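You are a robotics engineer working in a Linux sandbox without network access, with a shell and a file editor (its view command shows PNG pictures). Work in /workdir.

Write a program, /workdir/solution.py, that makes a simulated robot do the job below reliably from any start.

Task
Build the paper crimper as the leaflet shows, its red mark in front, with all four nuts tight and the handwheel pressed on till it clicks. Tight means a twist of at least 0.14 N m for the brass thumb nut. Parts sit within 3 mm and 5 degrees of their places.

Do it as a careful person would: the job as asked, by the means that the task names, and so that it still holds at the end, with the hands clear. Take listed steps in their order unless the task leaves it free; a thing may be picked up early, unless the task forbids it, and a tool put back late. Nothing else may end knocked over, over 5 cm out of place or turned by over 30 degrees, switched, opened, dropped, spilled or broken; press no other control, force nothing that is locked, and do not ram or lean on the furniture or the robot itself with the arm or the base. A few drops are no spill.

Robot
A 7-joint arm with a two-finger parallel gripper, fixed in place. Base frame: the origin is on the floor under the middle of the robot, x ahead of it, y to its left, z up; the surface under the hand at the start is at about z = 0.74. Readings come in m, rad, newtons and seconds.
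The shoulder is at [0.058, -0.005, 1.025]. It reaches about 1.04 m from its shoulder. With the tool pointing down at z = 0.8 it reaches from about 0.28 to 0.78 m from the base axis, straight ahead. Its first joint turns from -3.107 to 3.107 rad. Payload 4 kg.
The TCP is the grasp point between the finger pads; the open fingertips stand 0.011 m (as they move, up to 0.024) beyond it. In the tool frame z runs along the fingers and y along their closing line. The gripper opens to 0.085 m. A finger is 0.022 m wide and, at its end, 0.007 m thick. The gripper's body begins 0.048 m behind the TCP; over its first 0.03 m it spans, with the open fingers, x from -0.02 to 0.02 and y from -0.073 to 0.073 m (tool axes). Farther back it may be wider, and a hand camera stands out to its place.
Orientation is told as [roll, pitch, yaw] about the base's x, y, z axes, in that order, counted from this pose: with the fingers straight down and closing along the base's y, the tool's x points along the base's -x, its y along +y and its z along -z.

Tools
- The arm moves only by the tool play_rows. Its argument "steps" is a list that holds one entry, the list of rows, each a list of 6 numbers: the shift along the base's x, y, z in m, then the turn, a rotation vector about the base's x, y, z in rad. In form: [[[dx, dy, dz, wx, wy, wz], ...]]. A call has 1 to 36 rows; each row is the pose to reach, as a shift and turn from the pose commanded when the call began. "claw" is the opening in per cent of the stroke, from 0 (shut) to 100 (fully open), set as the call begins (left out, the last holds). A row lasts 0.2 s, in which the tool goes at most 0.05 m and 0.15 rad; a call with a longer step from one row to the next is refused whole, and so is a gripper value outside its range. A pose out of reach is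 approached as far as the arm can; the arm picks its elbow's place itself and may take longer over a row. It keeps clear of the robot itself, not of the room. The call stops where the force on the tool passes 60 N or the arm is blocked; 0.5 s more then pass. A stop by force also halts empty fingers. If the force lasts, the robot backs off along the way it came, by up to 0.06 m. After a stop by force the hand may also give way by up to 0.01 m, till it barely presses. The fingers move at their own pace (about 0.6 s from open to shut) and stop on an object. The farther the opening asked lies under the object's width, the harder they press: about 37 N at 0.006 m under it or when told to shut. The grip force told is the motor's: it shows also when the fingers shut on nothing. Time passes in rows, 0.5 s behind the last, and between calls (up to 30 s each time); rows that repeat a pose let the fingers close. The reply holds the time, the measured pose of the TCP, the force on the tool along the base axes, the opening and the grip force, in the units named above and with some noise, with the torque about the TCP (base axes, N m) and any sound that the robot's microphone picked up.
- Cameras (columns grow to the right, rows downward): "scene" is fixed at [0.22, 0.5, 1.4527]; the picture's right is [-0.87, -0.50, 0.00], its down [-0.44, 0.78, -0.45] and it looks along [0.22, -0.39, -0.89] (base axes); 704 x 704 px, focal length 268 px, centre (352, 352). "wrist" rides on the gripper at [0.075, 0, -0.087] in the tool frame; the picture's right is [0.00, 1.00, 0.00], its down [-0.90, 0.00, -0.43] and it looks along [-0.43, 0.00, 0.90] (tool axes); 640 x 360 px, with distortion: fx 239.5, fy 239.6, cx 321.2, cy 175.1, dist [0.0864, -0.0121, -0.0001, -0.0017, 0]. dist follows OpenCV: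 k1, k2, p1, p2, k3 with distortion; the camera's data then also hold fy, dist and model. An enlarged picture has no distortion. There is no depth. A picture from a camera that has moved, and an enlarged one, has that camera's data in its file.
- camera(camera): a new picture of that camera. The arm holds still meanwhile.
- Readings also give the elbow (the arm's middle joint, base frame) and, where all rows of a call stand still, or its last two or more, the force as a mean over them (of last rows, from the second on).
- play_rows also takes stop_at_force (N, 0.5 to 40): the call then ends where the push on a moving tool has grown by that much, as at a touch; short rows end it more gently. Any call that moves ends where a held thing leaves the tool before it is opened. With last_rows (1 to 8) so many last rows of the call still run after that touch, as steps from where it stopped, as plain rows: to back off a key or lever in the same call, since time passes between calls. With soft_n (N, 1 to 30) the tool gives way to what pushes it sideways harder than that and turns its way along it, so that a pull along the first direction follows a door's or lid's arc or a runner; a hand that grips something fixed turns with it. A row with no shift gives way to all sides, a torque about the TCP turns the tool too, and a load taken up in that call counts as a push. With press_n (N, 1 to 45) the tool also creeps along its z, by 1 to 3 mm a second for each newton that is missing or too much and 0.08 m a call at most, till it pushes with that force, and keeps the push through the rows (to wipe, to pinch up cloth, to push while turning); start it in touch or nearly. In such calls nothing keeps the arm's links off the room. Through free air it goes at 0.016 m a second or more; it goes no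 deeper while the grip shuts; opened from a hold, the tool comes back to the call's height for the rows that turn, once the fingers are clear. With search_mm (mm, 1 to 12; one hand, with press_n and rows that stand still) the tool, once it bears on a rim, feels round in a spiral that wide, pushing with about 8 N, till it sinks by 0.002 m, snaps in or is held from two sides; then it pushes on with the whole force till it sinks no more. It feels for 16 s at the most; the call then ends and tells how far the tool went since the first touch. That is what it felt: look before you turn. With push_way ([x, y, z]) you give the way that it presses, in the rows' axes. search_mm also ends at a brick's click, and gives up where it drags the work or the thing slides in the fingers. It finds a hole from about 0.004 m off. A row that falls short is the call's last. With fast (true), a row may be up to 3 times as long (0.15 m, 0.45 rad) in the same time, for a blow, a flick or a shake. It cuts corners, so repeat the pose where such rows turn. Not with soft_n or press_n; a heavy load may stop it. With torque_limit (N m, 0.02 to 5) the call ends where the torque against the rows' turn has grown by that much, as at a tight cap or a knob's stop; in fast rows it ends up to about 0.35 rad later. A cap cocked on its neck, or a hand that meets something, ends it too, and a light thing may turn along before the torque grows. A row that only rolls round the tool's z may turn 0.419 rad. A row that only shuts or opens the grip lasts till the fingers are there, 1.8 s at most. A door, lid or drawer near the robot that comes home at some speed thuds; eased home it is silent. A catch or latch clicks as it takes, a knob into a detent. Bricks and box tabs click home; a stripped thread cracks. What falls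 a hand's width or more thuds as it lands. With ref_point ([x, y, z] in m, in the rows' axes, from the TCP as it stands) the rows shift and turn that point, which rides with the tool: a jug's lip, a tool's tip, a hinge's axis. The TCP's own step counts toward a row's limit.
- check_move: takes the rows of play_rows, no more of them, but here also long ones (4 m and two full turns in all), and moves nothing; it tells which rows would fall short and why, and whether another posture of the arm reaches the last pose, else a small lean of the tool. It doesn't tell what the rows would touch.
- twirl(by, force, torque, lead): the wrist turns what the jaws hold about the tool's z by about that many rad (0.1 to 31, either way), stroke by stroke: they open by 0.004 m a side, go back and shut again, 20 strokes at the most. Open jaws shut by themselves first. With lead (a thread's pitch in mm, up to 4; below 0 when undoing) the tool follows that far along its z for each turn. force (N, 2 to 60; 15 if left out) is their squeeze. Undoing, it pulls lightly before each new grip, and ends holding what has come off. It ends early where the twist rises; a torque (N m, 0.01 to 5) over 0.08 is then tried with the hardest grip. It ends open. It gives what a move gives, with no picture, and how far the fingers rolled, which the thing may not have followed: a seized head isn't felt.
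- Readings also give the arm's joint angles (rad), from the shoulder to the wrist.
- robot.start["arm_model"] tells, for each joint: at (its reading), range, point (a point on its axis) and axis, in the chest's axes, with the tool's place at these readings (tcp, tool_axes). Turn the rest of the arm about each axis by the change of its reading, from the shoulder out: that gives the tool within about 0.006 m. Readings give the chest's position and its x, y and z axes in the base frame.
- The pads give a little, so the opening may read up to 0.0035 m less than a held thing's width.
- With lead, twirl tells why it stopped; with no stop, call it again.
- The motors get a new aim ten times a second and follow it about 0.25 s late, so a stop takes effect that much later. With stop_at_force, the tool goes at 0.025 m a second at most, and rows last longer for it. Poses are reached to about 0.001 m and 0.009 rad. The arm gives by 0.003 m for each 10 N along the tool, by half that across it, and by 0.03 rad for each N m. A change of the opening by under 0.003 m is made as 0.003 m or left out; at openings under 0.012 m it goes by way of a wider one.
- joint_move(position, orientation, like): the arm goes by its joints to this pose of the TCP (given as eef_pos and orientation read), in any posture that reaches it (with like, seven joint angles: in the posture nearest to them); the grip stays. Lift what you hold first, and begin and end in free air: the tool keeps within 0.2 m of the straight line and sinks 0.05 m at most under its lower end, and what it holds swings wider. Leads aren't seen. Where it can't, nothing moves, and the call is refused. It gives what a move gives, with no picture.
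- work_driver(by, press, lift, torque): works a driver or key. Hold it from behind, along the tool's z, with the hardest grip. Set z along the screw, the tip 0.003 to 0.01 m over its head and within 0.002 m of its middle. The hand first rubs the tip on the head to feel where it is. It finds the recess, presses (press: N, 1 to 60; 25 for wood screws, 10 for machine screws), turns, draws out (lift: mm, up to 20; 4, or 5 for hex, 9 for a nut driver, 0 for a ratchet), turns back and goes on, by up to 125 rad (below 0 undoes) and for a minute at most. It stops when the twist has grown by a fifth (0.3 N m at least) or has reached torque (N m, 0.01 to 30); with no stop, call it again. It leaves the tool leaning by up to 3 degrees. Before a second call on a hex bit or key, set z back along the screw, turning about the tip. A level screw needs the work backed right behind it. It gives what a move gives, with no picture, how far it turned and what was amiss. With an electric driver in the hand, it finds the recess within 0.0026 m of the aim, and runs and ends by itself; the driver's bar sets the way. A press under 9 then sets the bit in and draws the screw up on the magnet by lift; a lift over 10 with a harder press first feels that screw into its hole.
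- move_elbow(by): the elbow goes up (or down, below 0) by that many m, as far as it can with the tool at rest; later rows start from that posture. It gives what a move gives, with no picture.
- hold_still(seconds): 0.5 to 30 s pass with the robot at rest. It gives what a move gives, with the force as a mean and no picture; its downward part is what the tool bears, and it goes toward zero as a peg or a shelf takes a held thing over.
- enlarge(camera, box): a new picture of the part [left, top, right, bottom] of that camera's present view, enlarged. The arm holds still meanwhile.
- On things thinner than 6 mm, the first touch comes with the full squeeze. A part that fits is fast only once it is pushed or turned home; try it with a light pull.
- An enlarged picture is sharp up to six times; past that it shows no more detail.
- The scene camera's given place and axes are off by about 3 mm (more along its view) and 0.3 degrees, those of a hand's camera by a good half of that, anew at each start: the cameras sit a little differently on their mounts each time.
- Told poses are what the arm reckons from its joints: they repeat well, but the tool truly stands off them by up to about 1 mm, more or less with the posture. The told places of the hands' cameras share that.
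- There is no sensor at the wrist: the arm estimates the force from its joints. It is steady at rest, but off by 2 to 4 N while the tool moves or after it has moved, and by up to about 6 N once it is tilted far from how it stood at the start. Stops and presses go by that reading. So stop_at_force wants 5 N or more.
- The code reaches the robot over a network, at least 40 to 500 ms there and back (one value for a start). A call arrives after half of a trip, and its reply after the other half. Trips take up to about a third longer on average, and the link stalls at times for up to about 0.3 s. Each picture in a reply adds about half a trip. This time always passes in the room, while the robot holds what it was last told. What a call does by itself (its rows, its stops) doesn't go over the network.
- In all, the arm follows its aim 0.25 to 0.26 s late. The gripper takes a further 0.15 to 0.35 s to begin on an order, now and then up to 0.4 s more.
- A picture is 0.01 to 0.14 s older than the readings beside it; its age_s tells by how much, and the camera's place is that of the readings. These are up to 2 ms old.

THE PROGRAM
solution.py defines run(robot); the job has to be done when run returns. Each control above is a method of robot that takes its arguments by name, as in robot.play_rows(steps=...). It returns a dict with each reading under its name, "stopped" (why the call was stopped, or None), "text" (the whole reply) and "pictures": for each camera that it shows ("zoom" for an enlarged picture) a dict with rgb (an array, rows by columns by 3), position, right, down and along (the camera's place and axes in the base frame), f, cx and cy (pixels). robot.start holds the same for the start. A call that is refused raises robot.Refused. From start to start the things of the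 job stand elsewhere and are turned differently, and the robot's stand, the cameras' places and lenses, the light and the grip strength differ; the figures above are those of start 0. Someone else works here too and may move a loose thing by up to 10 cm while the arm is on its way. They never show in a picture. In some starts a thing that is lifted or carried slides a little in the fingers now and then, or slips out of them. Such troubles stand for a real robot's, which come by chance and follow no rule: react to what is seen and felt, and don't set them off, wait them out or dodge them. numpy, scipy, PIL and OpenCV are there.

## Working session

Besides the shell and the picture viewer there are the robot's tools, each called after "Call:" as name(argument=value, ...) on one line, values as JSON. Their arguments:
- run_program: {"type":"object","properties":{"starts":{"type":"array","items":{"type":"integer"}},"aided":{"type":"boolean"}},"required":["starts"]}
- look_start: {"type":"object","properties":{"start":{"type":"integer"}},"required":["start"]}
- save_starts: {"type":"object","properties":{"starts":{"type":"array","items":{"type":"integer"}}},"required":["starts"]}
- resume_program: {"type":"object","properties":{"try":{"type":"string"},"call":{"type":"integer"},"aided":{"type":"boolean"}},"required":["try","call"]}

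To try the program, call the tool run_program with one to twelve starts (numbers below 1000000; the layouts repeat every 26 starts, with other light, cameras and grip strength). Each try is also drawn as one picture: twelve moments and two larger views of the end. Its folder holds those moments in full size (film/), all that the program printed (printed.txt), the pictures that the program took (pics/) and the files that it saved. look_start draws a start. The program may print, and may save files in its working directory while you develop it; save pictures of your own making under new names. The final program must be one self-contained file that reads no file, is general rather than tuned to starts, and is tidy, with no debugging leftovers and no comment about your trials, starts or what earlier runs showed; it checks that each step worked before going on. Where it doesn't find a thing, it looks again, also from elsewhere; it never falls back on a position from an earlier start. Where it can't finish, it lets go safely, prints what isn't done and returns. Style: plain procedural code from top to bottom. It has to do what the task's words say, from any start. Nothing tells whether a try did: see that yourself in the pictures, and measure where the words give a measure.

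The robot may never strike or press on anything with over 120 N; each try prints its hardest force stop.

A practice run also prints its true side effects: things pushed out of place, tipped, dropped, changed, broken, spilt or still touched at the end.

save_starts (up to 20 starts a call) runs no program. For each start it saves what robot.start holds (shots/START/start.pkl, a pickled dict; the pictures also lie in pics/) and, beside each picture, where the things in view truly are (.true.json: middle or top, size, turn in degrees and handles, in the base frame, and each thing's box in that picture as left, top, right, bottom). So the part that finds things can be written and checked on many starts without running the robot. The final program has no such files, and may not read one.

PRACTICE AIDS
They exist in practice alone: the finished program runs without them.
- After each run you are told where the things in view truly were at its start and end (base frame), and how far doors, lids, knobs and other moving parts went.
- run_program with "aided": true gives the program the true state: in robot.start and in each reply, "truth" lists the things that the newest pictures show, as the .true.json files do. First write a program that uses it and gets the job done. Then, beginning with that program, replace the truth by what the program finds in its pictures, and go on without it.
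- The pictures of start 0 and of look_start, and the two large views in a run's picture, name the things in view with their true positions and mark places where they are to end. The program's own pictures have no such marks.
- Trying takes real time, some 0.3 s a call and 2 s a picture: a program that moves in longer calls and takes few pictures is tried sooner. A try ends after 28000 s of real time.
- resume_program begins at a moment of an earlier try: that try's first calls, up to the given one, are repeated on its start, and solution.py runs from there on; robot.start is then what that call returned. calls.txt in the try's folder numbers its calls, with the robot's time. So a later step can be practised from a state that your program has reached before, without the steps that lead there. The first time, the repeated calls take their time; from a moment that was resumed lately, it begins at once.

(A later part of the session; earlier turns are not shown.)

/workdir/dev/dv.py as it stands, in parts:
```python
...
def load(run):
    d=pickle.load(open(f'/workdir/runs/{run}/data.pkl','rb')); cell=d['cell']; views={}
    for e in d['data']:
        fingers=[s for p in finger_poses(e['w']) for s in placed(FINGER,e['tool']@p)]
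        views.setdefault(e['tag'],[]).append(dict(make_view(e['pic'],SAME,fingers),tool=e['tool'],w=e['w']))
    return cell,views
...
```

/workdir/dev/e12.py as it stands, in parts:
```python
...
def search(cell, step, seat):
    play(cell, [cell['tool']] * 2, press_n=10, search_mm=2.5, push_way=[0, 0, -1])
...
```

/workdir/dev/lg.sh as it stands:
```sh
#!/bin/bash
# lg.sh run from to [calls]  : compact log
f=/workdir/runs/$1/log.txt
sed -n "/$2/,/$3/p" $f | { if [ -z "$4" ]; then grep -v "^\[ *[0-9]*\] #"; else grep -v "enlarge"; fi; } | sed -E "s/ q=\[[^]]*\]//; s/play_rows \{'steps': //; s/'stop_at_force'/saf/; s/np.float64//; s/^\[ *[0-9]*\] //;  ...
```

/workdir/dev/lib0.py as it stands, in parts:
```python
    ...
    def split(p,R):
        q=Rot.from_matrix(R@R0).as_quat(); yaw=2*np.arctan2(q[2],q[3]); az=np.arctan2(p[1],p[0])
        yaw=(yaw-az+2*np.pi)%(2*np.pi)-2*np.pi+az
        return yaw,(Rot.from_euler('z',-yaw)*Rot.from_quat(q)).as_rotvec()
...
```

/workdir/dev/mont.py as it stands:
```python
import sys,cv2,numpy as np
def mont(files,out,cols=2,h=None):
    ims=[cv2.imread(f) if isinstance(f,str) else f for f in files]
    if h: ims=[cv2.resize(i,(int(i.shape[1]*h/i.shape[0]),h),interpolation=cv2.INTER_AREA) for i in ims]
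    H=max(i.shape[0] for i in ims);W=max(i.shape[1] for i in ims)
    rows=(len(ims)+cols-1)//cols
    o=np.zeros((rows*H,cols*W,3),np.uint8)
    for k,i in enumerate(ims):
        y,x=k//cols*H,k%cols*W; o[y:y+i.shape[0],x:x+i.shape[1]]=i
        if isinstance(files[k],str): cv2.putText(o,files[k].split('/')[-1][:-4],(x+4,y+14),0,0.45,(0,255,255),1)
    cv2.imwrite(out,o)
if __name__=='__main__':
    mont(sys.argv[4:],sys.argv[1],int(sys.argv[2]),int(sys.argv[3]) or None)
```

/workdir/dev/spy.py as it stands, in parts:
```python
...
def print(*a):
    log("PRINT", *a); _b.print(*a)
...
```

Call:
run_program(starts=[17,18,19,20,21,22,23,24,25,4,13,15])

```text
start 17: the program ran to its end; ended at 1697 s after 505 calls; force stops 0; side effects: none; picture: runs/020_start17/film.png
truly, at the start (base frame, m): crimper base middle [0.553, 0.366, 0.798], turned 128.0 degrees; bearing block middle [0.197, 0.481, 0.764], turned -76.0 degrees; bearing block middle [0.343, 0.472, 0.764], turned -130.0 degrees; bearing block middle [0.374, 0.565, 0.764], turned -45.0 degrees; bearing block middle [0.493, 0.501, 0.764], turned 130.0 degrees; silver fluted roller middle [0.434, 0.271, 0.765], turned 45.0 degrees; gold fluted roller middle [0.394, 0.221, 0.765], turned 45.0 degrees; feed table middle [0.272, 0.611, 0.768], turned 78.0 degrees; paper guide peg middle [0.628, 0.24, 0.761], turned -40.0 degrees; bearing cap middle [0.584, 0.033, 0.752], turned -26.0 degrees; feed table middle [0.292, 0.368, 0.768], turned 137.0 degrees; paper guide peg middle [0.489, 0.094, 0.752], turned 55.0 degrees; bearing cap middle [0.522, 0.055, 0.751], turned 115.0 degrees; brass thumb nut middle [0.71, 0.209, 0.753], turned 164.0 degrees; brass thumb nut middle [0.763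, 0.176, 0.753], turned -45.0 degrees; brass thumb nut middle [0.685, 0.169, 0.753], turned -45.0 degrees
truly, at the end (base frame, m): crimper base middle [0.553, 0.366, 0.798], turned 128.0 degrees; bearing block middle [0.508, 0.425, 0.778], turned -52.0 degrees; bearing block middle [0.599, 0.306, 0.81], turned 128.0 degrees; bearing block middle [0.508, 0.425, 0.81], turned -52.0 degrees; bearing block middle [0.599, 0.306, 0.778], turned 128.0 degrees; silver fluted roller middle [0.554, 0.366, 0.788], turned 38.0 degrees; gold fluted roller middle [0.547, 0.374, 0.82], turned -142.0 degrees; feed table middle [0.588, 0.392, 0.782], turned -52.0 degrees; paper guide peg middle [0.614, 0.359, 0.804], turned 52.0 degrees; bearing cap middle [0.599, 0.306, 0.83], turned -53.0 degrees; feed table middle [0.518, 0.338, 0.782], turned -52.0 degrees; paper guide peg middle [0.562, 0.425, 0.804], turned 1.0 degrees; bearing cap middle [0.507, 0.426, 0.83], turned -53.0 degrees; brass thumb nut middle [0.526, 0.44, 0.839], turned 24.0 degrees; brass thumb nut middle [0.618, 0.321, 0.839], turned -96.0 degrees; brass thumb nut middle [0.488, 0.41, 0.839], turned 115.0 degrees
The paper crimper is built.

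start 18: the program ran to its end; ended at 1727 s after 565 calls; force stops 0; side effects: none; picture: runs/020_start18/film.png
truly, at the start (base frame, m): crimper base middle [0.523, 0.431, 0.798], turned -45.0 degrees; bearing block middle [0.342, 0.446, 0.764], turned 48.0 degrees; bearing block middle [0.245, 0.374, 0.748], turned -122.0 degrees; bearing block middle [0.346, 0.746, 0.763], turned 164.0 degrees; bearing block middle [0.371, 0.655, 0.764], turned -76.0 degrees; silver fluted roller middle [0.434, 0.342, 0.765], turned 45.0 degrees; gold fluted roller middle [0.394, 0.292, 0.765], turned 45.0 degrees; feed table middle [0.364, 0.523, 0.768], turned 130.0 degrees; paper guide peg middle [0.295, 0.407, 0.761], turned -160.0 degrees; bearing cap middle [0.657, 0.353, 0.752], turned -45.0 degrees; feed table middle [0.194, 0.512, 0.768], turned -98.0 degrees; paper guide peg middle [0.528, 0.276, 0.761], turned 62.0 degrees; bearing cap middle [0.583, 0.306, 0.752], turned -55.0 degrees; brass thumb nut middle [0.728, 0.282, 0.753], turned -45.0 degrees; brass thumb nut middle [0.763, 0.247, 0.753], turned -45.0 degrees; brass thumb nut middle [0.685, 0.24, 0.753], turned -45.0 degrees
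truly, at the end (base frame, m): crimper base middle [0.523, 0.431, 0.798], turned -45.0 degrees; bearing block middle [0.47, 0.484, 0.81], turned -46.0 degrees; bearing block middle [0.212, 0.534, 0.756], turned 39.0 degrees; bearing block middle [0.576, 0.378, 0.778], turned 135.0 degrees; bearing block middle [0.47, 0.484, 0.778], turned -45.0 degrees; silver fluted roller middle [0.524, 0.431, 0.788], turned 45.0 degrees; gold fluted roller middle [0.394, 0.292, 0.765], turned 45.0 degrees; feed table middle [0.554, 0.462, 0.782], turned -45.0 degrees; bearing cap middle [0.657, 0.353, 0.752], turned -45.0 degrees; feed table middle [0.492, 0.4, 0.782], turned 135.0 degrees; bearing cap middle [0.583, 0.306, 0.752], turned -55.0 degrees; brass thumb nut middle [0.728, 0.282, 0.753], turned -45.0 degrees; brass thumb nut middle [0.763, 0.247, 0.753], turned -45.0 degrees; brass thumb nut middle [0.685, 0.24, 0.753], turned -45.0 degrees; brass thumb nut middle [0.721, 0.205, 0.753], turned -45.0 degrees; pink handwheel middle [0.599, 0.225, 0.773], turned 45.0 degrees
TROUBLE 6 no bearing block was found that the hand can take
TROUBLE 6 no bearing block was found that the hand can take
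TROUBLE 6 no bearing block was found that the hand can take
TROUBLE 6 a move was refused: it found no way there; nothing moved
TROUBLE 6 no bearing block was found that the hand can take
TROUBLE 6 no bearing block was found that the hand can take
TROUBLE 6 no bearing block was found that the hand can take
Stopped because no bearing block was found that the hand can take. Not done: upper right block, gold roller, left cap, right cap, front left nut, rear left nut, front right nut, rear right nut, handwheel, left peg, right peg

start 19: the program ran to its end; ended at 1843 s after 587 calls; force stops 0; side effects: none; picture: runs/020_start19/film.png
truly, at the start (base frame, m): crimper base middle [0.487, 0.466, 0.798], turned -45.0 degrees; bearing block middle [0.409, 0.6, 0.764], turned -45.0 degrees; bearing block middle [0.206, 0.694, 0.762], turned 19.0 degrees; bearing block middle [0.178, 0.617, 0.764], turned 148.0 degrees; bearing block middle [0.313, 0.677, 0.764], turned -36.0 degrees; silver fluted roller middle [0.399, 0.377, 0.765], turned 45.0 degrees; gold fluted roller middle [0.358, 0.327, 0.765], turned 45.0 degrees; feed table middle [0.289, 0.579, 0.768], turned -45.0 degrees; paper guide peg middle [0.553, 0.199, 0.761], turned -82.0 degrees; bearing cap middle [0.542, 0.329, 0.752], turned -36.0 degrees; feed table middle [0.217, 0.506, 0.768], turned -168.0 degrees; paper guide peg middle [0.605, 0.248, 0.761], turned -156.0 degrees; bearing cap middle [0.718, 0.361, 0.752], turned 15.0 degrees; brass thumb nut middle [0.692, 0.317, 0.753], turned -45.0 degrees; brass thumb nut middle [0.728, 0.282, 0.753], turned -45.0 degrees; brass thumb nut middle [0.663, 0.285, 0.753], turned 35.0 degrees
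truly, at the end (base frame, m): crimper base middle [0.487, 0.466, 0.798], turned -45.0 degrees; bearing block middle [0.433, 0.518, 0.778], turned -45.0 degrees; bearing block middle [0.433, 0.519, 0.81], turned -45.0 degrees; bearing block middle [0.54, 0.412, 0.81], turned 135.0 degrees; bearing block middle [0.54, 0.412, 0.778], turned -45.0 degrees; silver fluted roller middle [0.486, 0.465, 0.788], turned 45.0 degrees; gold fluted roller middle [0.494, 0.457, 0.82], turned 45.0 degrees; feed table middle [0.456, 0.434, 0.782], turned -45.0 degrees; paper guide peg middle [0.486, 0.404, 0.804], turned -106.0 degrees; bearing cap middle [0.434, 0.518, 0.83], turned -45.0 degrees; feed table middle [0.518, 0.496, 0.782], turned 135.0 degrees; paper guide peg middle [0.426, 0.463, 0.804], turned -65.0 degrees; bearing cap middle [0.54, 0.412, 0.83], turned -45.0 degrees; brass thumb nut middle [0.557, 0.429, 0.839], turned -62.0 degrees; brass thumb nut middle [0.451, 0.535, 0.839], turned -52.0 degrees; brass thumb nut middle [0.523, 0.396, 0.839], turned 17.0 degrees
TROUBLE 3 the feed table slipped out of the fingers
TROUBLE 8 the bearing cap slipped out of the fingers
The paper crimper is built.

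start 20: the program ran to its end; ended at 2069 s after 614 calls; force stops 0; side effects: none; picture: runs/020_start20/film.png
truly, at the start (base frame, m): crimper base middle [0.359, 0.459, 0.798], turned -45.0 degrees; bearing block middle [0.173, 0.598, 0.764], turned -124.0 degrees; bearing block middle [0.289, 0.595, 0.764], turned 177.0 degrees; bearing block middle [0.232, 0.69, 0.764], turned -99.0 degrees; bearing block middle [0.173, 0.739, 0.764], turned 127.0 degrees; silver fluted roller middle [0.271, 0.37, 0.765], turned 45.0 degrees; gold fluted roller middle [0.231, 0.32, 0.765], turned 45.0 degrees; feed table middle [0.07, 0.663, 0.768], turned -9.0 degrees; paper guide peg middle [0.315, 0.151, 0.753], turned -135.0 degrees; bearing cap middle [0.649, 0.324, 0.744], turned -135.0 degrees; feed table middle [0.162, 0.49, 0.768], turned -136.0 degrees; paper guide peg middle [0.413, 0.299, 0.761], turned 88.0 degrees; bearing cap middle [0.48, 0.365, 0.752], turned -88.0 degrees; brass thumb nut middle [0.565, 0.312, 0.753], turned -45.0 degrees; brass thumb nut middle [0.601, 0.276, 0.753], turned -45.0 degrees; brass thumb nut middle [0.523, 0.269, 0.753], turned -45.0 degrees
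truly, at the end (base frame, m): crimper base middle [0.36, 0.46, 0.798], turned -45.0 degrees; bearing block middle [0.306, 0.513, 0.81], turned 135.0 degrees; bearing block middle [0.413, 0.407, 0.81], turned 135.0 degrees; bearing block middle [0.306, 0.513, 0.778], turned -45.0 degrees; bearing block middle [0.413, 0.407, 0.778], turned 135.0 degrees; silver fluted roller middle [0.36, 0.459, 0.788], turned 45.0 degrees; gold fluted roller middle [0.367, 0.452, 0.82], turned 45.0 degrees; feed table middle [0.39, 0.491, 0.782], turned -45.0 degrees; paper guide peg middle [0.315, 0.151, 0.753], turned -135.0 degrees; bearing cap middle [0.306, 0.513, 0.83], turned -45.0 degrees; feed table middle [0.328, 0.429, 0.782], turned -45.0 degrees; paper guide peg middle [0.298, 0.458, 0.804], turned 94.0 degrees; bearing cap middle [0.413, 0.407, 0.83], turned -45.0 degrees; brass thumb nut middle [0.323, 0.53, 0.839], turned -72.0 degrees; brass thumb nut middle [0.289, 0.496, 0.839], turned -26.0 degrees; brass thumb nut middle [0.396, 0.39, 0.839], turned -71.0 degrees
TROUBLE 16 the guide peg is not where it was
TROUBLE 16 the guide peg is not where it was
TROUBLE 16 the guide peg is not where it was
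TROUBLE 16 the guide peg is not where it was
TROUBLE 16 the guide peg is not where it was
TROUBLE 16 the guide peg is not where it was
TROUBLE 16 the guide peg is not where it was
Stopped because the guide peg is not where it was. Not done: right peg

start 21: the program ran to its end; ended at 1679 s after 543 calls; force stops 0; side effects: none; picture: runs/020_start21/film.png
truly, at the start (base frame, m): crimper base middle [0.373, 0.457, 0.798], turned 141.0 degrees; bearing block middle [0.144, 0.459, 0.764], turned -92.0 degrees; bearing block middle [0.164, 0.759, 0.764], turned 121.0 degrees; bearing block middle [0.201, 0.587, 0.764], turned 31.0 degrees; bearing block middle [0.059, 0.486, 0.764], turned -131.0 degrees; silver fluted roller middle [0.257, 0.377, 0.765], turned 45.0 degrees; gold fluted roller middle [0.217, 0.327, 0.765], turned 45.0 degrees; feed table middle [0.085, 0.672, 0.768], turned -5.0 degrees; paper guide peg middle [0.472, 0.264, 0.761], turned 56.0 degrees; bearing cap middle [0.62, 0.342, 0.748], turned -138.0 degrees; feed table middle [0.11, 0.553, 0.768], turned -132.0 degrees; paper guide peg middle [0.364, 0.265, 0.761], turned -64.0 degrees; bearing cap middle [0.515, 0.353, 0.752], turned -45.0 degrees; brass thumb nut middle [0.551, 0.317, 0.753], turned -45.0 degrees; brass thumb nut middle [0.586, 0.282, 0.753], turned -45.0 degrees; brass thumb nut middle [0.508, 0.275, 0.753], turned -45.0 degrees
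truly, at the end (base frame, m): crimper base middle [0.373, 0.457, 0.798], turned 141.0 degrees; bearing block middle [0.314, 0.505, 0.81], turned -39.0 degrees; bearing block middle [0.43, 0.41, 0.778], turned 141.0 degrees; bearing block middle [0.314, 0.505, 0.778], turned -39.0 degrees; bearing block middle [0.43, 0.41, 0.81], turned 141.0 degrees; silver fluted roller middle [0.372, 0.458, 0.788], turned -129.0 degrees; gold fluted roller middle [0.363, 0.464, 0.82], turned -129.0 degrees; feed table middle [0.4, 0.491, 0.782], turned 141.0 degrees; paper guide peg middle [0.367, 0.518, 0.804], turned 55.0 degrees; bearing cap middle [0.43, 0.409, 0.83], turned 141.0 degrees; feed table middle [0.345, 0.424, 0.782], turned -39.0 degrees; paper guide peg middle [0.432, 0.465, 0.804], turned -17.0 degrees; bearing cap middle [0.314, 0.505, 0.83], turned 141.0 degrees; brass thumb nut middle [0.299, 0.486, 0.839], turned -98.0 degrees; brass thumb nut middle [0.446, 0.428, 0.839], turned -82.0 degrees; brass thumb nut middle [0.33, 0.523, 0.839], turned -89.0 degrees
TROUBLE 10 the thumb nut is not where it was
The paper crimper is built.

start 22: the program ran to its end; ended at 1609 s after 499 calls; force stops 0; side effects: none; picture: runs/020_start22/film.png
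truly, at the start (base frame, m): crimper base middle [0.487, 0.395, 0.798], turned -45.0 degrees; bearing block middle [0.351, 0.472, 0.764], turned -153.0 degrees; bearing block middle [0.392, 0.576, 0.764], turned 146.0 degrees; bearing block middle [0.129, 0.449, 0.763], turned -88.0 degrees; bearing block middle [0.344, 0.655, 0.764], turned -111.0 degrees; silver fluted roller middle [0.399, 0.307, 0.765], turned 45.0 degrees; gold fluted roller middle [0.358, 0.257, 0.765], turned 45.0 degrees; feed table middle [0.254, 0.54, 0.768], turned 100.0 degrees; paper guide peg middle [0.629, 0.284, 0.761], turned -64.0 degrees; bearing cap middle [0.577, 0.072, 0.752], turned 66.0 degrees; feed table middle [0.216, 0.382, 0.768], turned 172.0 degrees; paper guide peg middle [0.765, 0.247, 0.752], turned 110.0 degrees; bearing cap middle [0.718, 0.281, 0.752], turned 52.0 degrees; brass thumb nut middle [0.692, 0.247, 0.753], turned -45.0 degrees; brass thumb nut middle [0.728, 0.211, 0.753], turned -45.0 degrees; brass thumb nut middle [0.65, 0.204, 0.753], turned -45.0 degrees
truly, at the end (base frame, m): crimper base middle [0.487, 0.395, 0.798], turned -45.0 degrees; bearing block middle [0.541, 0.342, 0.81], turned 135.0 degrees; bearing block middle [0.434, 0.448, 0.778], turned 135.0 degrees; bearing block middle [0.434, 0.448, 0.81], turned 135.0 degrees; bearing block middle [0.54, 0.342, 0.778], turned -45.0 degrees; silver fluted roller middle [0.487, 0.395, 0.788], turned 45.0 degrees; gold fluted roller middle [0.495, 0.387, 0.82], turned 45.0 degrees; feed table middle [0.456, 0.363, 0.782], turned -45.0 degrees; paper guide peg middle [0.426, 0.392, 0.804], turned 7.0 degrees; bearing cap middle [0.434, 0.448, 0.83], turned 135.0 degrees; feed table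 middle [0.519, 0.426, 0.782], turned 135.0 degrees; paper guide peg middle [0.485, 0.334, 0.804], turned 81.0 degrees; bearing cap middle [0.541, 0.342, 0.83], turned 135.0 degrees; brass thumb nut middle [0.523, 0.325, 0.839], turned -56.0 degrees; brass thumb nut middle [0.557, 0.359, 0.839], turned -68.0 degrees; brass thumb nut middle [0.417, 0.431, 0.839], turned -61.0 degrees
The paper crimper is built.

start 23: the program ran to its end; ended at 1610 s after 504 calls; force stops 0; side effects: none; picture: runs/020_start23/film.png
truly, at the start (base frame, m): crimper base middle [0.381, 0.501, 0.798], turned -45.0 degrees; bearing block middle [0.143, 0.75, 0.764], turned -17.0 degrees; bearing block middle [0.224, 0.555, 0.764], turned -46.0 degrees; bearing block middle [0.298, 0.63, 0.764], turned 127.0 degrees; bearing block middle [0.197, 0.742, 0.764], turned -45.0 degrees; silver fluted roller middle [0.293, 0.413, 0.765], turned 45.0 degrees; gold fluted roller middle [0.252, 0.363, 0.765], turned 45.0 degrees; feed table middle [0.059, 0.655, 0.768], turned -153.0 degrees; paper guide peg middle [0.39, 0.189, 0.753], turned 159.0 degrees; bearing cap middle [0.513, 0.39, 0.752], turned -138.0 degrees; feed table middle [0.113, 0.495, 0.768], turned 53.0 degrees; paper guide peg middle [0.567, 0.407, 0.761], turned -132.0 degrees; bearing cap middle [0.673, 0.331, 0.752], turned 40.0 degrees; brass thumb nut middle [0.586, 0.353, 0.753], turned -45.0 degrees; brass thumb nut middle [0.637, 0.306, 0.753], turned 170.0 degrees; brass thumb nut middle [0.545, 0.299, 0.753], turned -14.0 degrees
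truly, at the end (base frame, m): crimper base middle [0.382, 0.502, 0.798], turned -45.0 degrees; bearing block middle [0.435, 0.449, 0.81], turned -45.0 degrees; bearing block middle [0.328, 0.556, 0.778], turned 135.0 degrees; bearing block middle [0.328, 0.555, 0.81], turned -45.0 degrees; silver fluted roller middle [0.382, 0.503, 0.788], turned 45.0 degrees; gold fluted roller middle [0.39, 0.494, 0.82], turned 45.0 degrees; feed table middle [0.413, 0.534, 0.782], turned -45.0 degrees; paper guide peg middle [0.381, 0.442, 0.804], turned 111.0 degrees; bearing cap middle [0.329, 0.555, 0.83], turned -45.0 degrees; feed table middle [0.351, 0.471, 0.782], turned 135.0 degrees; paper guide peg middle [0.322, 0.501, 0.804], turned -41.0 degrees; bearing cap middle [0.435, 0.45, 0.83], turned 135.0 degrees; brass thumb nut middle [0.345, 0.572, 0.839], turned -63.0 degrees; brass thumb nut middle [0.312, 0.538, 0.839], turned -175.0 degrees; brass thumb nut middle [0.418, 0.432, 0.839], turned 39.0 degrees; brass thumb nut middle [0.452, 0.466, 0.839], turned -49.0 degrees
The paper crimper is built.

start 24: the program ran to its end; ended at 2703 s after 954 calls; force stops 0; side effects: none; picture: runs/020_start24/film.png
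truly, at the start (base frame, m): crimper base middle [0.416, 0.466, 0.798], turned -45.0 degrees; bearing block middle [0.214, 0.47, 0.764], turned -9.0 degrees; bearing block middle [0.091, 0.606, 0.764], turned 52.0 degrees; bearing block middle [0.132, 0.725, 0.748], turned 125.0 degrees; bearing block middle [0.209, 0.768, 0.761], turned -24.0 degrees; silver fluted roller middle [0.328, 0.377, 0.765], turned 45.0 degrees; gold fluted roller middle [0.288, 0.327, 0.765], turned 45.0 degrees; feed table middle [0.276, 0.675, 0.768], turned 94.0 degrees; paper guide peg middle [0.474, 0.182, 0.761], turned -75.0 degrees; bearing cap middle [0.493, 0.329, 0.752], turned -68.0 degrees; feed table middle [0.074, 0.518, 0.768], turned -28.0 degrees; paper guide peg middle [0.479, 0.139, 0.761], turned -12.0 degrees; bearing cap middle [0.586, 0.353, 0.752], turned -45.0 degrees; brass thumb nut middle [0.622, 0.317, 0.753], turned -45.0 degrees; brass thumb nut middle [0.657, 0.282, 0.753], turned -45.0 degrees; brass thumb nut middle [0.579, 0.275, 0.753], turned -45.0 degrees
truly, at the end (base frame, m): crimper base middle [0.417, 0.466, 0.798], turned -45.0 degrees; bearing block middle [0.47, 0.413, 0.778], turned -45.0 degrees; bearing block middle [0.363, 0.519, 0.778], turned -45.0 degrees; bearing block middle [0.469, 0.413, 0.81], turned -45.0 degrees; bearing block middle [0.363, 0.519, 0.81], turned -45.0 degrees; gold fluted roller middle [0.425, 0.458, 0.82], turned 45.0 degrees; feed table middle [0.385, 0.435, 0.782], turned 135.0 degrees; paper guide peg middle [0.414, 0.405, 0.804], turned -29.0 degrees; bearing cap middle [0.469, 0.413, 0.83], turned 135.0 degrees; feed table middle [0.447, 0.497, 0.782], turned -45.0 degrees; paper guide peg middle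 [0.355, 0.465, 0.804], turned 2.0 degrees; bearing cap middle [0.363, 0.519, 0.83], turned 135.0 degrees; brass thumb nut middle [0.453, 0.396, 0.839], turned -50.0 degrees; brass thumb nut middle [0.487, 0.43, 0.839], turned -65.0 degrees; brass thumb nut middle [0.347, 0.502, 0.839], turned -62.0 degrees; brass thumb nut middle [0.381, 0.536, 0.839], turned -72.0 degrees
TROUBLE 3 the feed table is not where it was
TROUBLE 5 the bearing block slipped out of the fingers
TROUBLE 6 the bearing block slipped out of the fingers
TROUBLE 10 the thumb nut did not come free
TROUBLE 14 the handwheel sits askew in the fingers
TROUBLE 14 the handwheel sits askew in the fingers
TROUBLE 14 the handwheel did not go on
TROUBLE 14 the handwheel did not go on
The paper crimper is built.

start 25: the program ran to its end; ended at 1352 s after 618 calls; force stops 0; side effects: none; picture: runs/020_start25/film.png
truly, at the start (base frame, m): crimper base middle [0.464, 0.349, 0.798], turned -44.0 degrees; bearing block middle [0.41, 0.5, 0.764], turned -106.0 degrees; bearing block middle [0.136, 0.502, 0.764], turned 0.0 degrees; bearing block middle [0.344, 0.574, 0.764], turned -38.0 degrees; bearing block middle [0.241, 0.58, 0.764], turned 146.0 degrees; silver fluted roller middle [0.378, 0.258, 0.765], turned 46.0 degrees; gold fluted roller middle [0.338, 0.207, 0.765], turned 46.0 degrees; feed table middle [0.297, 0.454, 0.768], turned 115.0 degrees; paper guide peg middle [0.542, 0.259, 0.761], turned -58.0 degrees; bearing cap middle [0.641, 0.282, 0.752], turned 87.0 degrees; feed table middle [0.232, 0.398, 0.768], turned -46.0 degrees; paper guide peg middle [0.534, 0.179, 0.761], turned -141.0 degrees; bearing cap middle [0.509, 0.05, 0.752], turned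 -29.0 degrees; brass thumb nut middle [0.672, 0.205, 0.753], turned -44.0 degrees; brass thumb nut middle [0.709, 0.171, 0.753], turned -44.0 degrees; brass thumb nut middle [0.631, 0.162, 0.753], turned -44.0 degrees
truly, at the end (base frame, m): crimper base middle [0.464, 0.349, 0.798], turned -44.0 degrees; bearing block middle [0.518, 0.297, 0.81], turned -45.0 degrees; bearing block middle [0.409, 0.401, 0.778], turned -44.0 degrees; bearing block middle [0.518, 0.296, 0.778], turned -44.0 degrees; bearing block middle [0.409, 0.401, 0.81], turned 136.0 degrees; silver fluted roller middle [0.463, 0.349, 0.788], turned -134.0 degrees; gold fluted roller middle [0.471, 0.341, 0.82], turned 47.0 degrees; feed table middle [0.434, 0.316, 0.782], turned -44.0 degrees; paper guide peg middle [0.542, 0.259, 0.761], turned -58.0 degrees; bearing cap middle [0.646, 0.279, 0.752], turned 88.0 degrees; feed table middle [0.494, 0.38, 0.782], turned 136.0 degrees; paper guide peg middle [0.534, 0.179, 0.761], turned -141.0 degrees; bearing cap middle [0.509, 0.05, 0.752], turned -29.0 degrees; brass thumb nut middle [0.672, 0.205, 0.753], turned -44.0 degrees; brass thumb nut middle [0.709, 0.171, 0.753], turned -44.0 degrees; brass thumb nut middle [0.631, 0.162, 0.753], turned -44.0 degrees
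TROUBLE 4 the feed table slipped out of the fingers
TROUBLE 8 the left cap did not go on
TROUBLE 8 the left cap did not go on
TROUBLE 8 the left cap did not go on
TROUBLE 8 the left cap did not go on
TROUBLE 8 the left cap did not go on
TROUBLE 8 the bearing cap slipped out of the fingers
TROUBLE 8 the left cap did not go on
Stopped because the left cap did not go on. Not done: left cap, right cap, front left nut, rear left nut, front right nut, rear right nut, handwheel, left peg, right peg

start 4: the program ran to its end; ended at 1808 s after 576 calls; force stops 0; side effects: none; picture: runs/020_start4/film.png
truly, at the start (base frame, m): crimper base middle [0.452, 0.431, 0.798], turned -45.0 degrees; bearing block middle [0.261, 0.59, 0.764], turned -77.0 degrees; bearing block middle [0.194, 0.4, 0.764], turned 94.0 degrees; bearing block middle [0.206, 0.71, 0.748], turned 12.0 degrees; bearing block middle [0.165, 0.545, 0.764], turned 62.0 degrees; silver fluted roller middle [0.363, 0.342, 0.765], turned 45.0 degrees; gold fluted roller middle [0.323, 0.292, 0.765], turned 45.0 degrees; feed table middle [0.329, 0.661, 0.768], turned 112.0 degrees; paper guide peg middle [0.733, 0.369, 0.747], turned -41.0 degrees; bearing cap middle [0.526, 0.307, 0.752], turned 100.0 degrees; feed table middle [0.129, 0.497, 0.768], turned 136.0 degrees; paper guide peg middle [0.725, 0.262, 0.761], turned -137.0 degrees; bearing cap middle [0.479, 0.123, 0.752], turned -171.0 degrees; brass thumb nut middle [0.657, 0.282, 0.753], turned -45.0 degrees; brass thumb nut middle [0.692, 0.247, 0.753], turned -45.0 degrees; brass thumb nut middle [0.614, 0.24, 0.753], turned -45.0 degrees
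truly, at the end (base frame, m): crimper base middle [0.453, 0.432, 0.798], turned -45.0 degrees; bearing block middle [0.4, 0.486, 0.778], turned -45.0 degrees; bearing block middle [0.506, 0.379, 0.778], turned 135.0 degrees; bearing block middle [0.506, 0.379, 0.81], turned -45.0 degrees; bearing block middle [0.4, 0.485, 0.81], turned -45.0 degrees; silver fluted roller middle [0.453, 0.432, 0.788], turned -135.0 degrees; gold fluted roller middle [0.461, 0.424, 0.82], turned 45.0 degrees; feed table middle [0.422, 0.401, 0.782], turned 135.0 degrees; paper guide peg middle [0.393, 0.431, 0.804], turned 97.0 degrees; bearing cap middle [0.4, 0.485, 0.83], turned -45.0 degrees; feed table middle [0.484, 0.463, 0.782], turned 135.0 degrees; paper guide peg middle [0.452, 0.372, 0.804], turned 152.0 degrees; bearing cap middle [0.506, 0.379, 0.83], turned 135.0 degrees; brass thumb nut middle [0.523, 0.396, 0.839], turned -62.0 degrees; brass thumb nut middle [0.489, 0.362, 0.839], turned -65.0 degrees; brass thumb nut middle [0.417, 0.502, 0.839], turned -75.0 degrees
The paper crimper is built.

start 13: the program ran to its end; ended at 1309 s after 526 calls; force stops 0; side effects: none; picture: runs/020_start13/film.png
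truly, at the start (base frame, m): crimper base middle [0.487, 0.466, 0.798], turned -45.0 degrees; bearing block middle [0.397, 0.588, 0.764], turned -75.0 degrees; bearing block middle [0.374, 0.636, 0.764], turned -45.0 degrees; bearing block middle [0.249, 0.503, 0.764], turned 23.0 degrees; bearing block middle [0.334, 0.738, 0.764], turned -37.0 degrees; silver fluted roller middle [0.399, 0.377, 0.765], turned 45.0 degrees; gold fluted roller middle [0.358, 0.327, 0.765], turned 45.0 degrees; feed table middle [0.289, 0.579, 0.768], turned -45.0 degrees; paper guide peg middle [0.331, 0.501, 0.761], turned -2.0 degrees; bearing cap middle [0.674, 0.367, 0.752], turned -31.0 degrees; feed table middle [0.202, 0.639, 0.768], turned -148.0 degrees; paper guide peg middle [0.576, 0.148, 0.761], turned -94.0 degrees; bearing cap middle [0.604, 0.414, 0.752], turned -49.0 degrees; brass thumb nut middle [0.692, 0.317, 0.753], turned -45.0 degrees; brass thumb nut middle [0.749, 0.278, 0.753], turned -122.0 degrees; brass thumb nut middle [0.65, 0.275, 0.753], turned -45.0 degrees
truly, at the end (base frame, m): crimper base middle [0.487, 0.466, 0.798], turned -45.0 degrees; bearing block middle [0.54, 0.412, 0.81], turned -45.0 degrees; bearing block middle [0.434, 0.52, 0.81], turned -45.0 degrees; bearing block middle [0.541, 0.414, 0.778], turned -45.0 degrees; bearing block middle [0.434, 0.52, 0.778], turned -45.0 degrees; silver fluted roller middle [0.488, 0.466, 0.788], turned 45.0 degrees; gold fluted roller middle [0.496, 0.457, 0.82], turned 45.0 degrees; feed table middle [0.456, 0.435, 0.782], turned -45.0 degrees; paper guide peg middle [0.331, 0.501, 0.761], turned -2.0 degrees; bearing cap middle [0.434, 0.519, 0.83], turned 135.0 degrees; feed table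 middle [0.518, 0.498, 0.782], turned -45.0 degrees; paper guide peg middle [0.576, 0.148, 0.761], turned -94.0 degrees; bearing cap middle [0.613, 0.408, 0.756], turned 43.0 degrees; brass thumb nut middle [0.692, 0.318, 0.753], turned -45.0 degrees; brass thumb nut middle [0.749, 0.278, 0.753], turned -122.0 degrees; brass thumb nut middle [0.65, 0.275, 0.753], turned -45.0 degrees
TROUBLE 9 the bearing cap slipped out of the fingers
TROUBLE 9 the bearing cap sits askew in the fingers
TROUBLE 9 the bearing cap sits askew in the fingers
TROUBLE 9 the bearing cap sits askew in the fingers
TROUBLE 9 the bearing cap sits askew in the fingers
TROUBLE 9 the bearing cap sits askew in the fingers
TROUBLE 9 the bearing cap sits askew in the fingers
Stopped because the bearing cap sits askew in the fingers. Not done: right cap, front left nut, rear left nut, front right nut, rear right nut, handwheel, left peg, right peg

start 15: the program ran to its end; ended at 1771 s after 565 calls; force stops 0; side effects: none; picture: runs/020_start15/film.png
truly, at the start (base frame, m): crimper base middle [0.558, 0.466, 0.798], turned -45.0 degrees; bearing block middle [0.302, 0.685, 0.764], turned 70.0 degrees; bearing block middle [0.463, 0.606, 0.764], turned -148.0 degrees; bearing block middle [0.428, 0.708, 0.764], turned -30.0 degrees; bearing block middle [0.24, 0.595, 0.764], turned 123.0 degrees; silver fluted roller middle [0.469, 0.377, 0.765], turned 45.0 degrees; gold fluted roller middle [0.429, 0.327, 0.765], turned 45.0 degrees; feed table middle [0.36, 0.579, 0.768], turned -45.0 degrees; paper guide peg middle [0.598, 0.14, 0.761], turned 101.0 degrees; bearing cap middle [0.681, 0.322, 0.752], turned -154.0 degrees; feed table middle [0.338, 0.478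, 0.768], turned 97.0 degrees; paper guide peg middle [0.579, 0.264, 0.761], turned -72.0 degrees; bearing cap middle [0.593, 0.321, 0.752], turned -43.0 degrees; brass thumb nut middle [0.763, 0.317, 0.753], turned -45.0 degrees; brass thumb nut middle [0.798, 0.282, 0.753], turned -45.0 degrees; brass thumb nut middle [0.721, 0.275, 0.753], turned -45.0 degrees
truly, at the end (base frame, m): crimper base middle [0.558, 0.466, 0.798], turned -45.0 degrees; bearing block middle [0.612, 0.413, 0.81], turned -45.0 degrees; bearing block middle [0.612, 0.413, 0.778], turned 135.0 degrees; bearing block middle [0.505, 0.519, 0.81], turned -45.0 degrees; bearing block middle [0.505, 0.519, 0.778], turned 135.0 degrees; gold fluted roller middle [0.566, 0.458, 0.82], turned 45.0 degrees; feed table middle [0.589, 0.497, 0.782], turned 135.0 degrees; paper guide peg middle [0.497, 0.463, 0.804], turned 170.0 degrees; bearing cap middle [0.612, 0.413, 0.83], turned -45.0 degrees; feed table middle [0.527, 0.434, 0.782], turned -45.0 degrees; paper guide peg middle [0.557, 0.405, 0.804], turned -77.0 degrees; bearing cap middle [0.505, 0.519, 0.83], turned 135.0 degrees; brass thumb nut middle [0.522, 0.536, 0.839], turned -68.0 degrees; brass thumb nut middle [0.488, 0.502, 0.839], turned -54.0 degrees; brass thumb nut middle [0.628, 0.43, 0.839], turned -56.0 degrees; brass thumb nut middle [0.594, 0.396, 0.839], turned 131.0 degrees
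TROUBLE 3 the feed table slipped out of the fingers
TROUBLE 10 the thumb nut slipped out of the fingers
The paper crimper is built.
```

View /workdir/runs/020_start17/film.png

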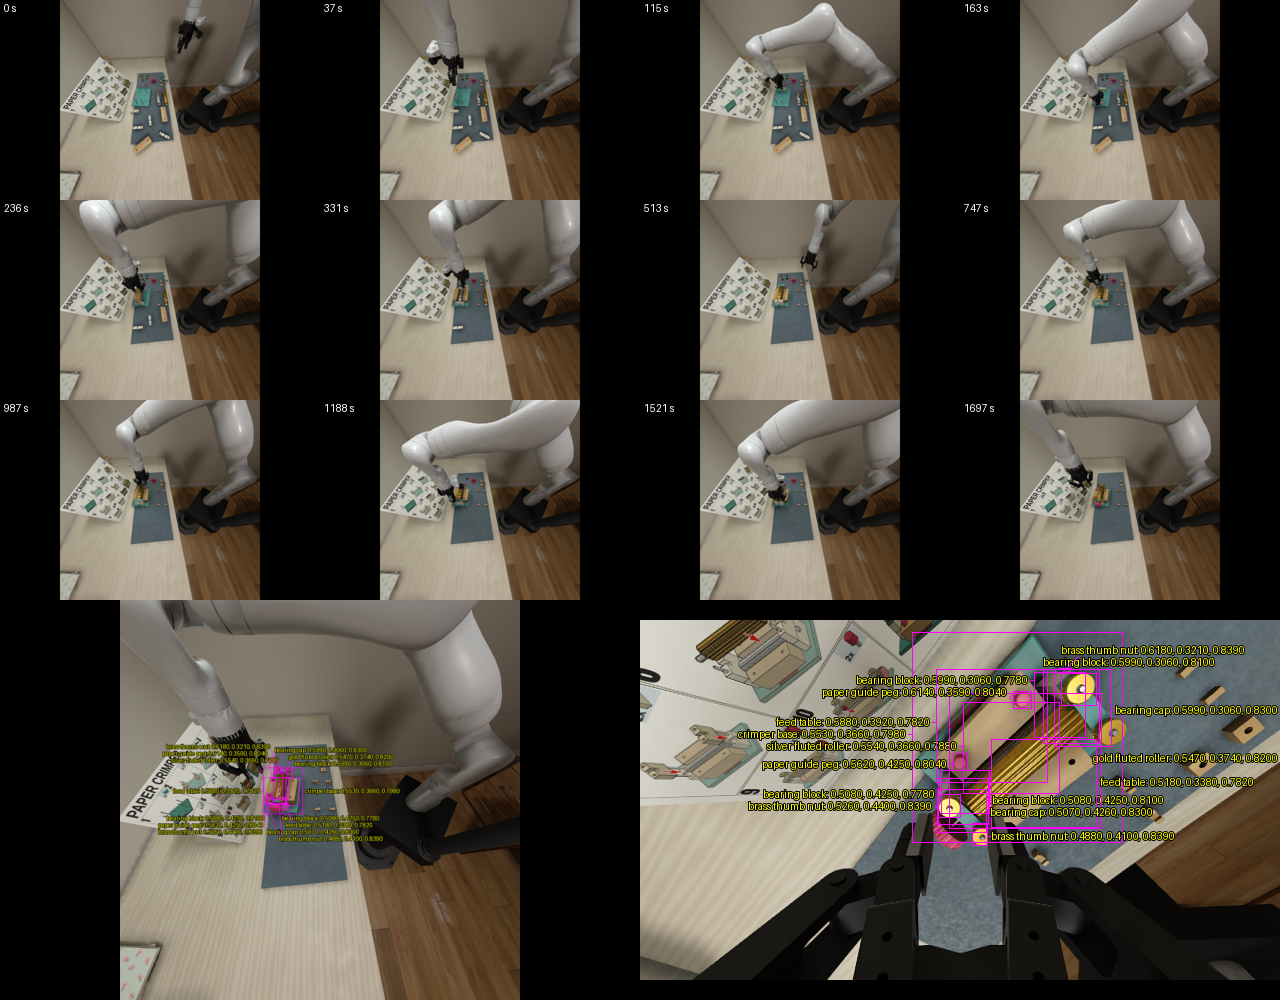

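```bash
cd /workdir; W=200 dev/lg.sh 020_start18 "===== upper right" "Stopped" | grep -v "check\|refind\|^ [fgshbtp][a-z]* [a-z]* \[.*\] 0\.[0-9]*$" | head -50; W=200 dev/lg.sh 020_start20 "===== left peg" "Stopped" | grep -v "check\|refind" | head -40
```

```text
===== upper right block
v047 look [211.35 532.95 752.24] rpy [90. 0. 0.3] 0.93 moved [1.7 -5.27 -3.49]
plan {'width': 70, 'cost': (22.58), 'gap': 14, 'release': 8, 'direct': False}
v048 look [209.78 538.33 755.68] rpy [89.6 0. 0.2] 0.74 moved [-1.57 5.39 3.45]
v049 look [211.19 532.62 752.24] rpy [90. 0. 0.3] 0.94 moved [1.41 -5.72 -3.45]
plan {'width': 70, 'cost': (22.57), 'gap': 14, 'release': 8, 'direct': False}
v050 look [210.02 538.25 755.82] rpy [89.7 0. 0.1] 0.76 moved [-1.16 5.63 3.58]
v051 look [211.19 532.83 752.24] rpy [90. 0. 0.3] 0.94 moved [1.16 -5.42 -3.58]
plan {'width': 70, 'cost': (22.58), 'gap': 14, 'release': 8, 'direct': False}
v052 look [210.04 538.46 755.53] rpy [89.6 0.1 0.1] 0.74 moved [-1.15 5.62 3.29]
v053 look [211.25 532.93 752.24] rpy [90. 0. 0.3] 0.93 moved [1.21 -5.52 -3.29]
plan {'width': 70, 'cost': (22.58), 'gap': 14, 'release': 8, 'direct': False}
v054 look [209.75 538.38 755.63] rpy [89.6 0. 0.2] 0.74 moved [-1.5 5.44 3.39]
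v055 look [211.31 532.79 752.24] rpy [90. 0. 0.3] 0.94 moved [1.56 -5.58 -3.4 ]
plan {'width': 70, 'cost': (22.57), 'gap': 14, 'release': 8, 'direct': False}
v056 look [210.29 538.48 755.75] rpy [89.6 0. 0.1] 0.76 moved [-1.02 5.69 3.52]
v057 look [211.26 532.82 752.24] rpy [90. 0. 0.3] 0.93 moved [0.96 -5.66 -3.52]
plan {'width': 70, 'cost': (22.57), 'gap': 14, 'release': 8, 'direct': False}
v058 look [209.89 538.45 755.82] rpy [89.7 -0. 0.3] 0.77 moved [-1.36 5.63 3.58]
PRINT TROUBLE 6 no bearing block was found that the hand can take
CHECKPOINT 6t245 call 245
 handwheel [595.71 227.26 769.23] rpy [-180. 90. 134.7] 0.58
v064 look [211.35 533.01 752.24] rpy [90. 0. 0.3] 0.92 moved [-0.59 -1.3 0. ]
plan {'width': 70, 'cost': (22.58), 'gap': 14, 'release': 8, 'direct': False}
v065 look [210.22 538.67 755.86] rpy [89.6 0. 0.1] 0.76 moved [-1.14 5.66 3.62]
v066 look [211.36 534.18 752.24] rpy [90. 0. 0.2] 0.85 moved [1.14 -4.49 -3.62]
plan {'width': 70, 'cost': (22.61), 'gap': 14, 'release': 8, 'direct': False}
v067 look [209.38 537.68 754.53] rpy [89.4 0.1 0.2] 0.75 moved [-1.98 3.5 2.29]
v068 look [211.09 532.6 752.23] rpy [90. -0. 0.3] 0.93 moved [1.71 -5.08 -2.29]
plan {'width': 70, 'cost': (22.57), 'gap': 14, 'release': 8, 'direct': False}
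v069 look [209.67 537.8 754.89] rpy [89.5 0.1 0.2] 0.74 moved [-1.42 5.2 2.66]
v070 look [211.25 532.73 752.23] rpy [90. 0. 0.3] 0.93 moved [1.58 -5.07 -2.66]
plan {'width': 70, 'cost': (22.57), 'gap': 14, 'release': 8, 'direct': False}
v071 look [209.53 537.69 754.55] rpy [89.5 0.1 0.1] 0.77 moved [-1.72 4.97 2.31]
v072 look [211.32 532.48 752.23] rpy [90. 0. 0.3] 0.93 moved [1.79 -5.22 -2.31]
plan {'width': 70, 'cost': (22.57), 'gap': 14, 'release': 8, 'direct': False}
v073 look [209.73 537.76 754.59] rpy [89.4 0.1 0.3] 0.74 moved [-1.59 5.29 2.35]
v074 look [211.12 532.78 752.23] rpy [90. -0. 0.3] 0.92 moved [1.39 -4.99 -2.35]
plan {'width': 70, 'cost': (22.58), 'gap': 14, 'release': 8, 'direct': False}
v075 look [209.48 537.61 754.66] rpy [89.6 0.1 0.3] 0.74 moved [-1.64 4.84 2.42]
PRINT TROUBLE 6 no bearing block was found that the hand can take
CHECKPOINT 6t302 call 302
 handwheel [595.72 227.24 769.23] rpy [-180. 90. 134.7] 0.57
v081 look [211.39 532.96 752.24] rpy [90. 0. 0.3] 0.93 moved [-0.51 -1.09 0. ]
plan {'width': 70, 'cost': (22.58), 'gap': 14, 'release': 8, 'direct': False}
v082 look [210.21 538.53 755.9 ] rpy [89.7 0. 0.2] 0.76 moved [-1.17 5.56 3.66]
v083 look [211.15 532.75 752.24] rpy [90. 0. 0.3] 0.93 moved [0.94 -5.78 -3.66]
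plan {'width': 70, 'cost': (22.58), 'gap': 14, 'release': 8, 'direct': False}
v084 look [209.99 538.64 755.82] rpy [89.7 0. 0.1] 0.75 moved [-1.16 5.9 3.59]
v085 look [211.2 532.62 752.24] rpy [90. 0. 0.3] 0.94 moved [1.21 -6.02 -3.59]
===== left peg
v087 look [413.21 299.82 766.26] rpy [0. -0. -50.7] 0.87 moved [0.11 1.14 0. ]
plan {'width': 14, 'cost': (4.46), 'gap': 14, 'release': 8, 'direct': True}
v088 look [413.2 300.16 767.33] rpy [0.7 0.4 -59.8] 0.88 moved [-0.01 0.34 1.07]
v089 base [359.67 460.29 762.07] rpy [0. -0. -44.8] 0.34 change [0.12 -0.42 -0.04 0. -0. 0.06]
v090 anchor [328.27 429.2 782.56] rpy [0. -0. -44.9] 0.66 change [-0.39 0.13 -0.01 -0. -0. -0.07]
v091 grip [298.58 458.68 886.19] rpy [-0.8 -0.5 -44.6] 0.58 #5 change [-0.4 0.03 -0.38 -0.03 -1.02 -0. ]
v092 grip [298.26 458.5 831.28] rpy [-0. 0. -44.6] 0.67 #0 change [-0.02 0. 0. -0.01 -0.04 -0. ]
lined up [-0.69 -0.7 13.64]
left 0.63 [0.12 0.46 0.64] [-0.1 0.7 2.4]
CHECKPOINT 16 call 473
===== right peg
v094 look [468.54 590.85 746.06] rpy [180. -0. -57.6] 0.13 moved [-11.07 -6.61 -12.41]
PRINT TROUBLE 16 the guide peg is not where it was
CHECKPOINT 16t475 call 475
 guide peg [478.35 597.97 758.44] rpy [8.1 10.4 -40.4] 0.68
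 peg stand [376.96 201.64 758.56] rpy [-9.4 -11.3 -49. ] 0.53
 peg stand [342.18 236.27 759.17] rpy [-9.9 -15.3 -47.1] 0.49
v100 look [468.92 589.94 746.06] rpy [-180. 0. -45.8] 0.11 moved [-9.42 -8.03 -12.38]
PRINT TROUBLE 16 the guide peg is not where it was
CHECKPOINT 16t498 call 498
 guide peg [478.62 598.06 758.45] rpy [6.3 11.2 -48.7] 0.68
 peg stand [342.03 236.13 759.73] rpy [-11. -18.9 -46.4] 0.55
 peg stand [377.47 202.31 755.26] rpy [0. 0. -44.8] 0.44
v106 look [469.26 589.66 746.06] rpy [-180. -0. -59.] 0.08 moved [-9.36 -8.4 -12.39]
PRINT TROUBLE 16 the guide peg is not where it was
CHECKPOINT 16t521 call 521
 guide peg [477.17 596.85 759.02] rpy [-7.6 9.1 -44.6] 0.48
 peg stand [376.08 202.57 757.56] rpy [-9.3 -4.7 -49.7] 0.48
 peg stand [343.4 237.11 755.26] rpy [-0. 0. -38.5] 0.44
v112 look [466.94 591.31 758.26] rpy [-0. 0. -40.5] 0.13 moved [-10.23 -5.53 -0.76]
PRINT TROUBLE 16 the guide peg is not where it was
CHECKPOINT 16t544 call 544
 guide peg [478.7 597.96 758.46] rpy [5.1 11.3 -53. ] 0.69
 peg stand [341.99 236.13 759.73] rpy [-11. -18.9 -46.5] 0.55
 peg stand [376.11 202.22 757.46] rpy [-9.3 -4.1 -49.8] 0.48
v118 look [469.21 589.88 746.06] rpy [-180. 0. -64.7] 0.10 moved [-9.49 -8.08 -12.4 ]
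PRINT TROUBLE 16 the guide peg is not where it was
CHECKPOINT 16t567 call 567
 guide peg [478.5 597.9 758.4] rpy [10.9 9.9 -40.2] 0.69
```

```bash
cd /workdir; ls shots runs | head -120 | tr '\n' ' '; echo; python3 - <<'E'
import pickle,glob,numpy as np,re
seen={}
for f in sorted(glob.glob('/workdir/runs/0*_start*/cp_0.pkl')):
    s=int(re.search(r'start(\d+)',f).group(1)); B=pickle.load(open(f,'rb'))['cell']['base']; seen[s]=(B[:2,3].round(),round(np.degrees(np.arctan2(B[1,0],B[0,0]))))
import json
for f in glob.glob('/workdir/shots/*/pics/000_scene.true.json'):
    s=int(f.split('/')[3])
    for t in json.load(open(f))['things']:
        if t['name']=='crimper base' and s not in seen: seen[s]=(t['centre'],t['yaw'])
for s in sorted(seen): print(s,seen[s])
print(json.load(open('/workdir/shots/0/pics/000_scene.true.json')).keys())
E
ls pics | head -30; ls runs/002*/ runs/002*/pics | head -40
```

```text
runs: 002_start0 003_start0 004_start0 005_start0 006_start0 007_start0 007_start1 007_start10 007_start11 007_start2 007_start3 007_start4 007_start5 007_start6 007_start7 007_start8 007_start9 008_start0 008_start1 009_start0 009_start1 009_start3 009_start6 010_start1 011_start0 012_start0 013_start0 014_start1 014_start2 014_start3 014_start4 014_start5 015_start4 016_start4 017_start4 018_start10 018_start11 018_start13 018_start14 018_start15 018_start16 018_start4 018_start5 018_start7 018_start8 019_start14 020_start13 020_start15 020_start17 020_start18 020_start19 020_start20 020_start21 020_start22 020_start23 020_start24 020_start25 020_start4  shots: 0 1 10 11 12 2 3 4 5 6 7 8 9 
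0 (array([510., 336.]), 145)
1 (array([426., 453.]), -43)
2 (array([377., 506.]), -43)
3 (array([346., 466.]), -45)
4 (array([452., 431.]), -45)
5 (array([559., 428.]), 141)
6 (array([453., 359.]), -45)
7 (array([452., 431.]), -45)
8 (array([418., 454.]), -43)
9 ([0.487, 0.395, 0.798], -45.0)
10 (array([488., 537.]), -45)
11 (array([488., 466.]), -45)
12 ([0.486, 0.431, 0.798], -54.0)
13 (array([487., 466.]), -45)
14 (array([487., 466.]), -45)
15 (array([558., 466.]), -45)
16 (array([467., 473.]), -42)
17 (array([553., 366.]), 128)
18 (array([522., 430.]), -45)
19 (array([487., 465.]), -45)
20 (array([360., 459.]), -45)
21 (array([372., 458.]), 141)
22 (array([487., 395.]), -45)
23 (array([382., 502.]), -45)
24 (array([416., 465.]), -45)
25 (array([463., 348.]), -44)
dict_keys(['time_s', 'things'])
runs/002_start0/:
calls.txt
film
film.png
pics
printed.txt
solution.py

runs/002_start0/pics:
000_scene.json
000_scene.png
000_wrist.json
000_wrist.png
001_zoom.json
001_zoom.png
002_zoom.json
002_zoom.png
003_zoom.json
003_zoom.png
004_zoom.json
004_zoom.png
005_zoom.json
005_zoom.png
006_zoom.json
006_zoom.png
007_zoom.json
007_zoom.png
008_zoom.json
008_zoom.png
009_zoom.json
009_zoom.png
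010_zoom.json
010_zoom.png
011_zoom.json
011_zoom.png
012_zoom.json
012_zoom.png
```

```bash
cd /workdir; python3 - <<'E'
import cv2
a=cv2.imread('start0/pics/000_scene.png'); print(a.shape)
b=cv2.imread('start0/pics/000_wrist.png'); print(b.shape)
cv2.imwrite('/tmp/a.png',cv2.resize(a[150:560,100:560],None,fx=2.6,fy=2.6,interpolation=cv2.INTER_CUBIC))
E
ls runs/002_start0/pics/*.png | wc -l; python3 dev/mont.py /tmp/b.png 4 250 $(ls runs/002_start0/pics/*zoom.png | head -16)
```

```text
(704, 704, 3)
(360, 640, 3)
14
```

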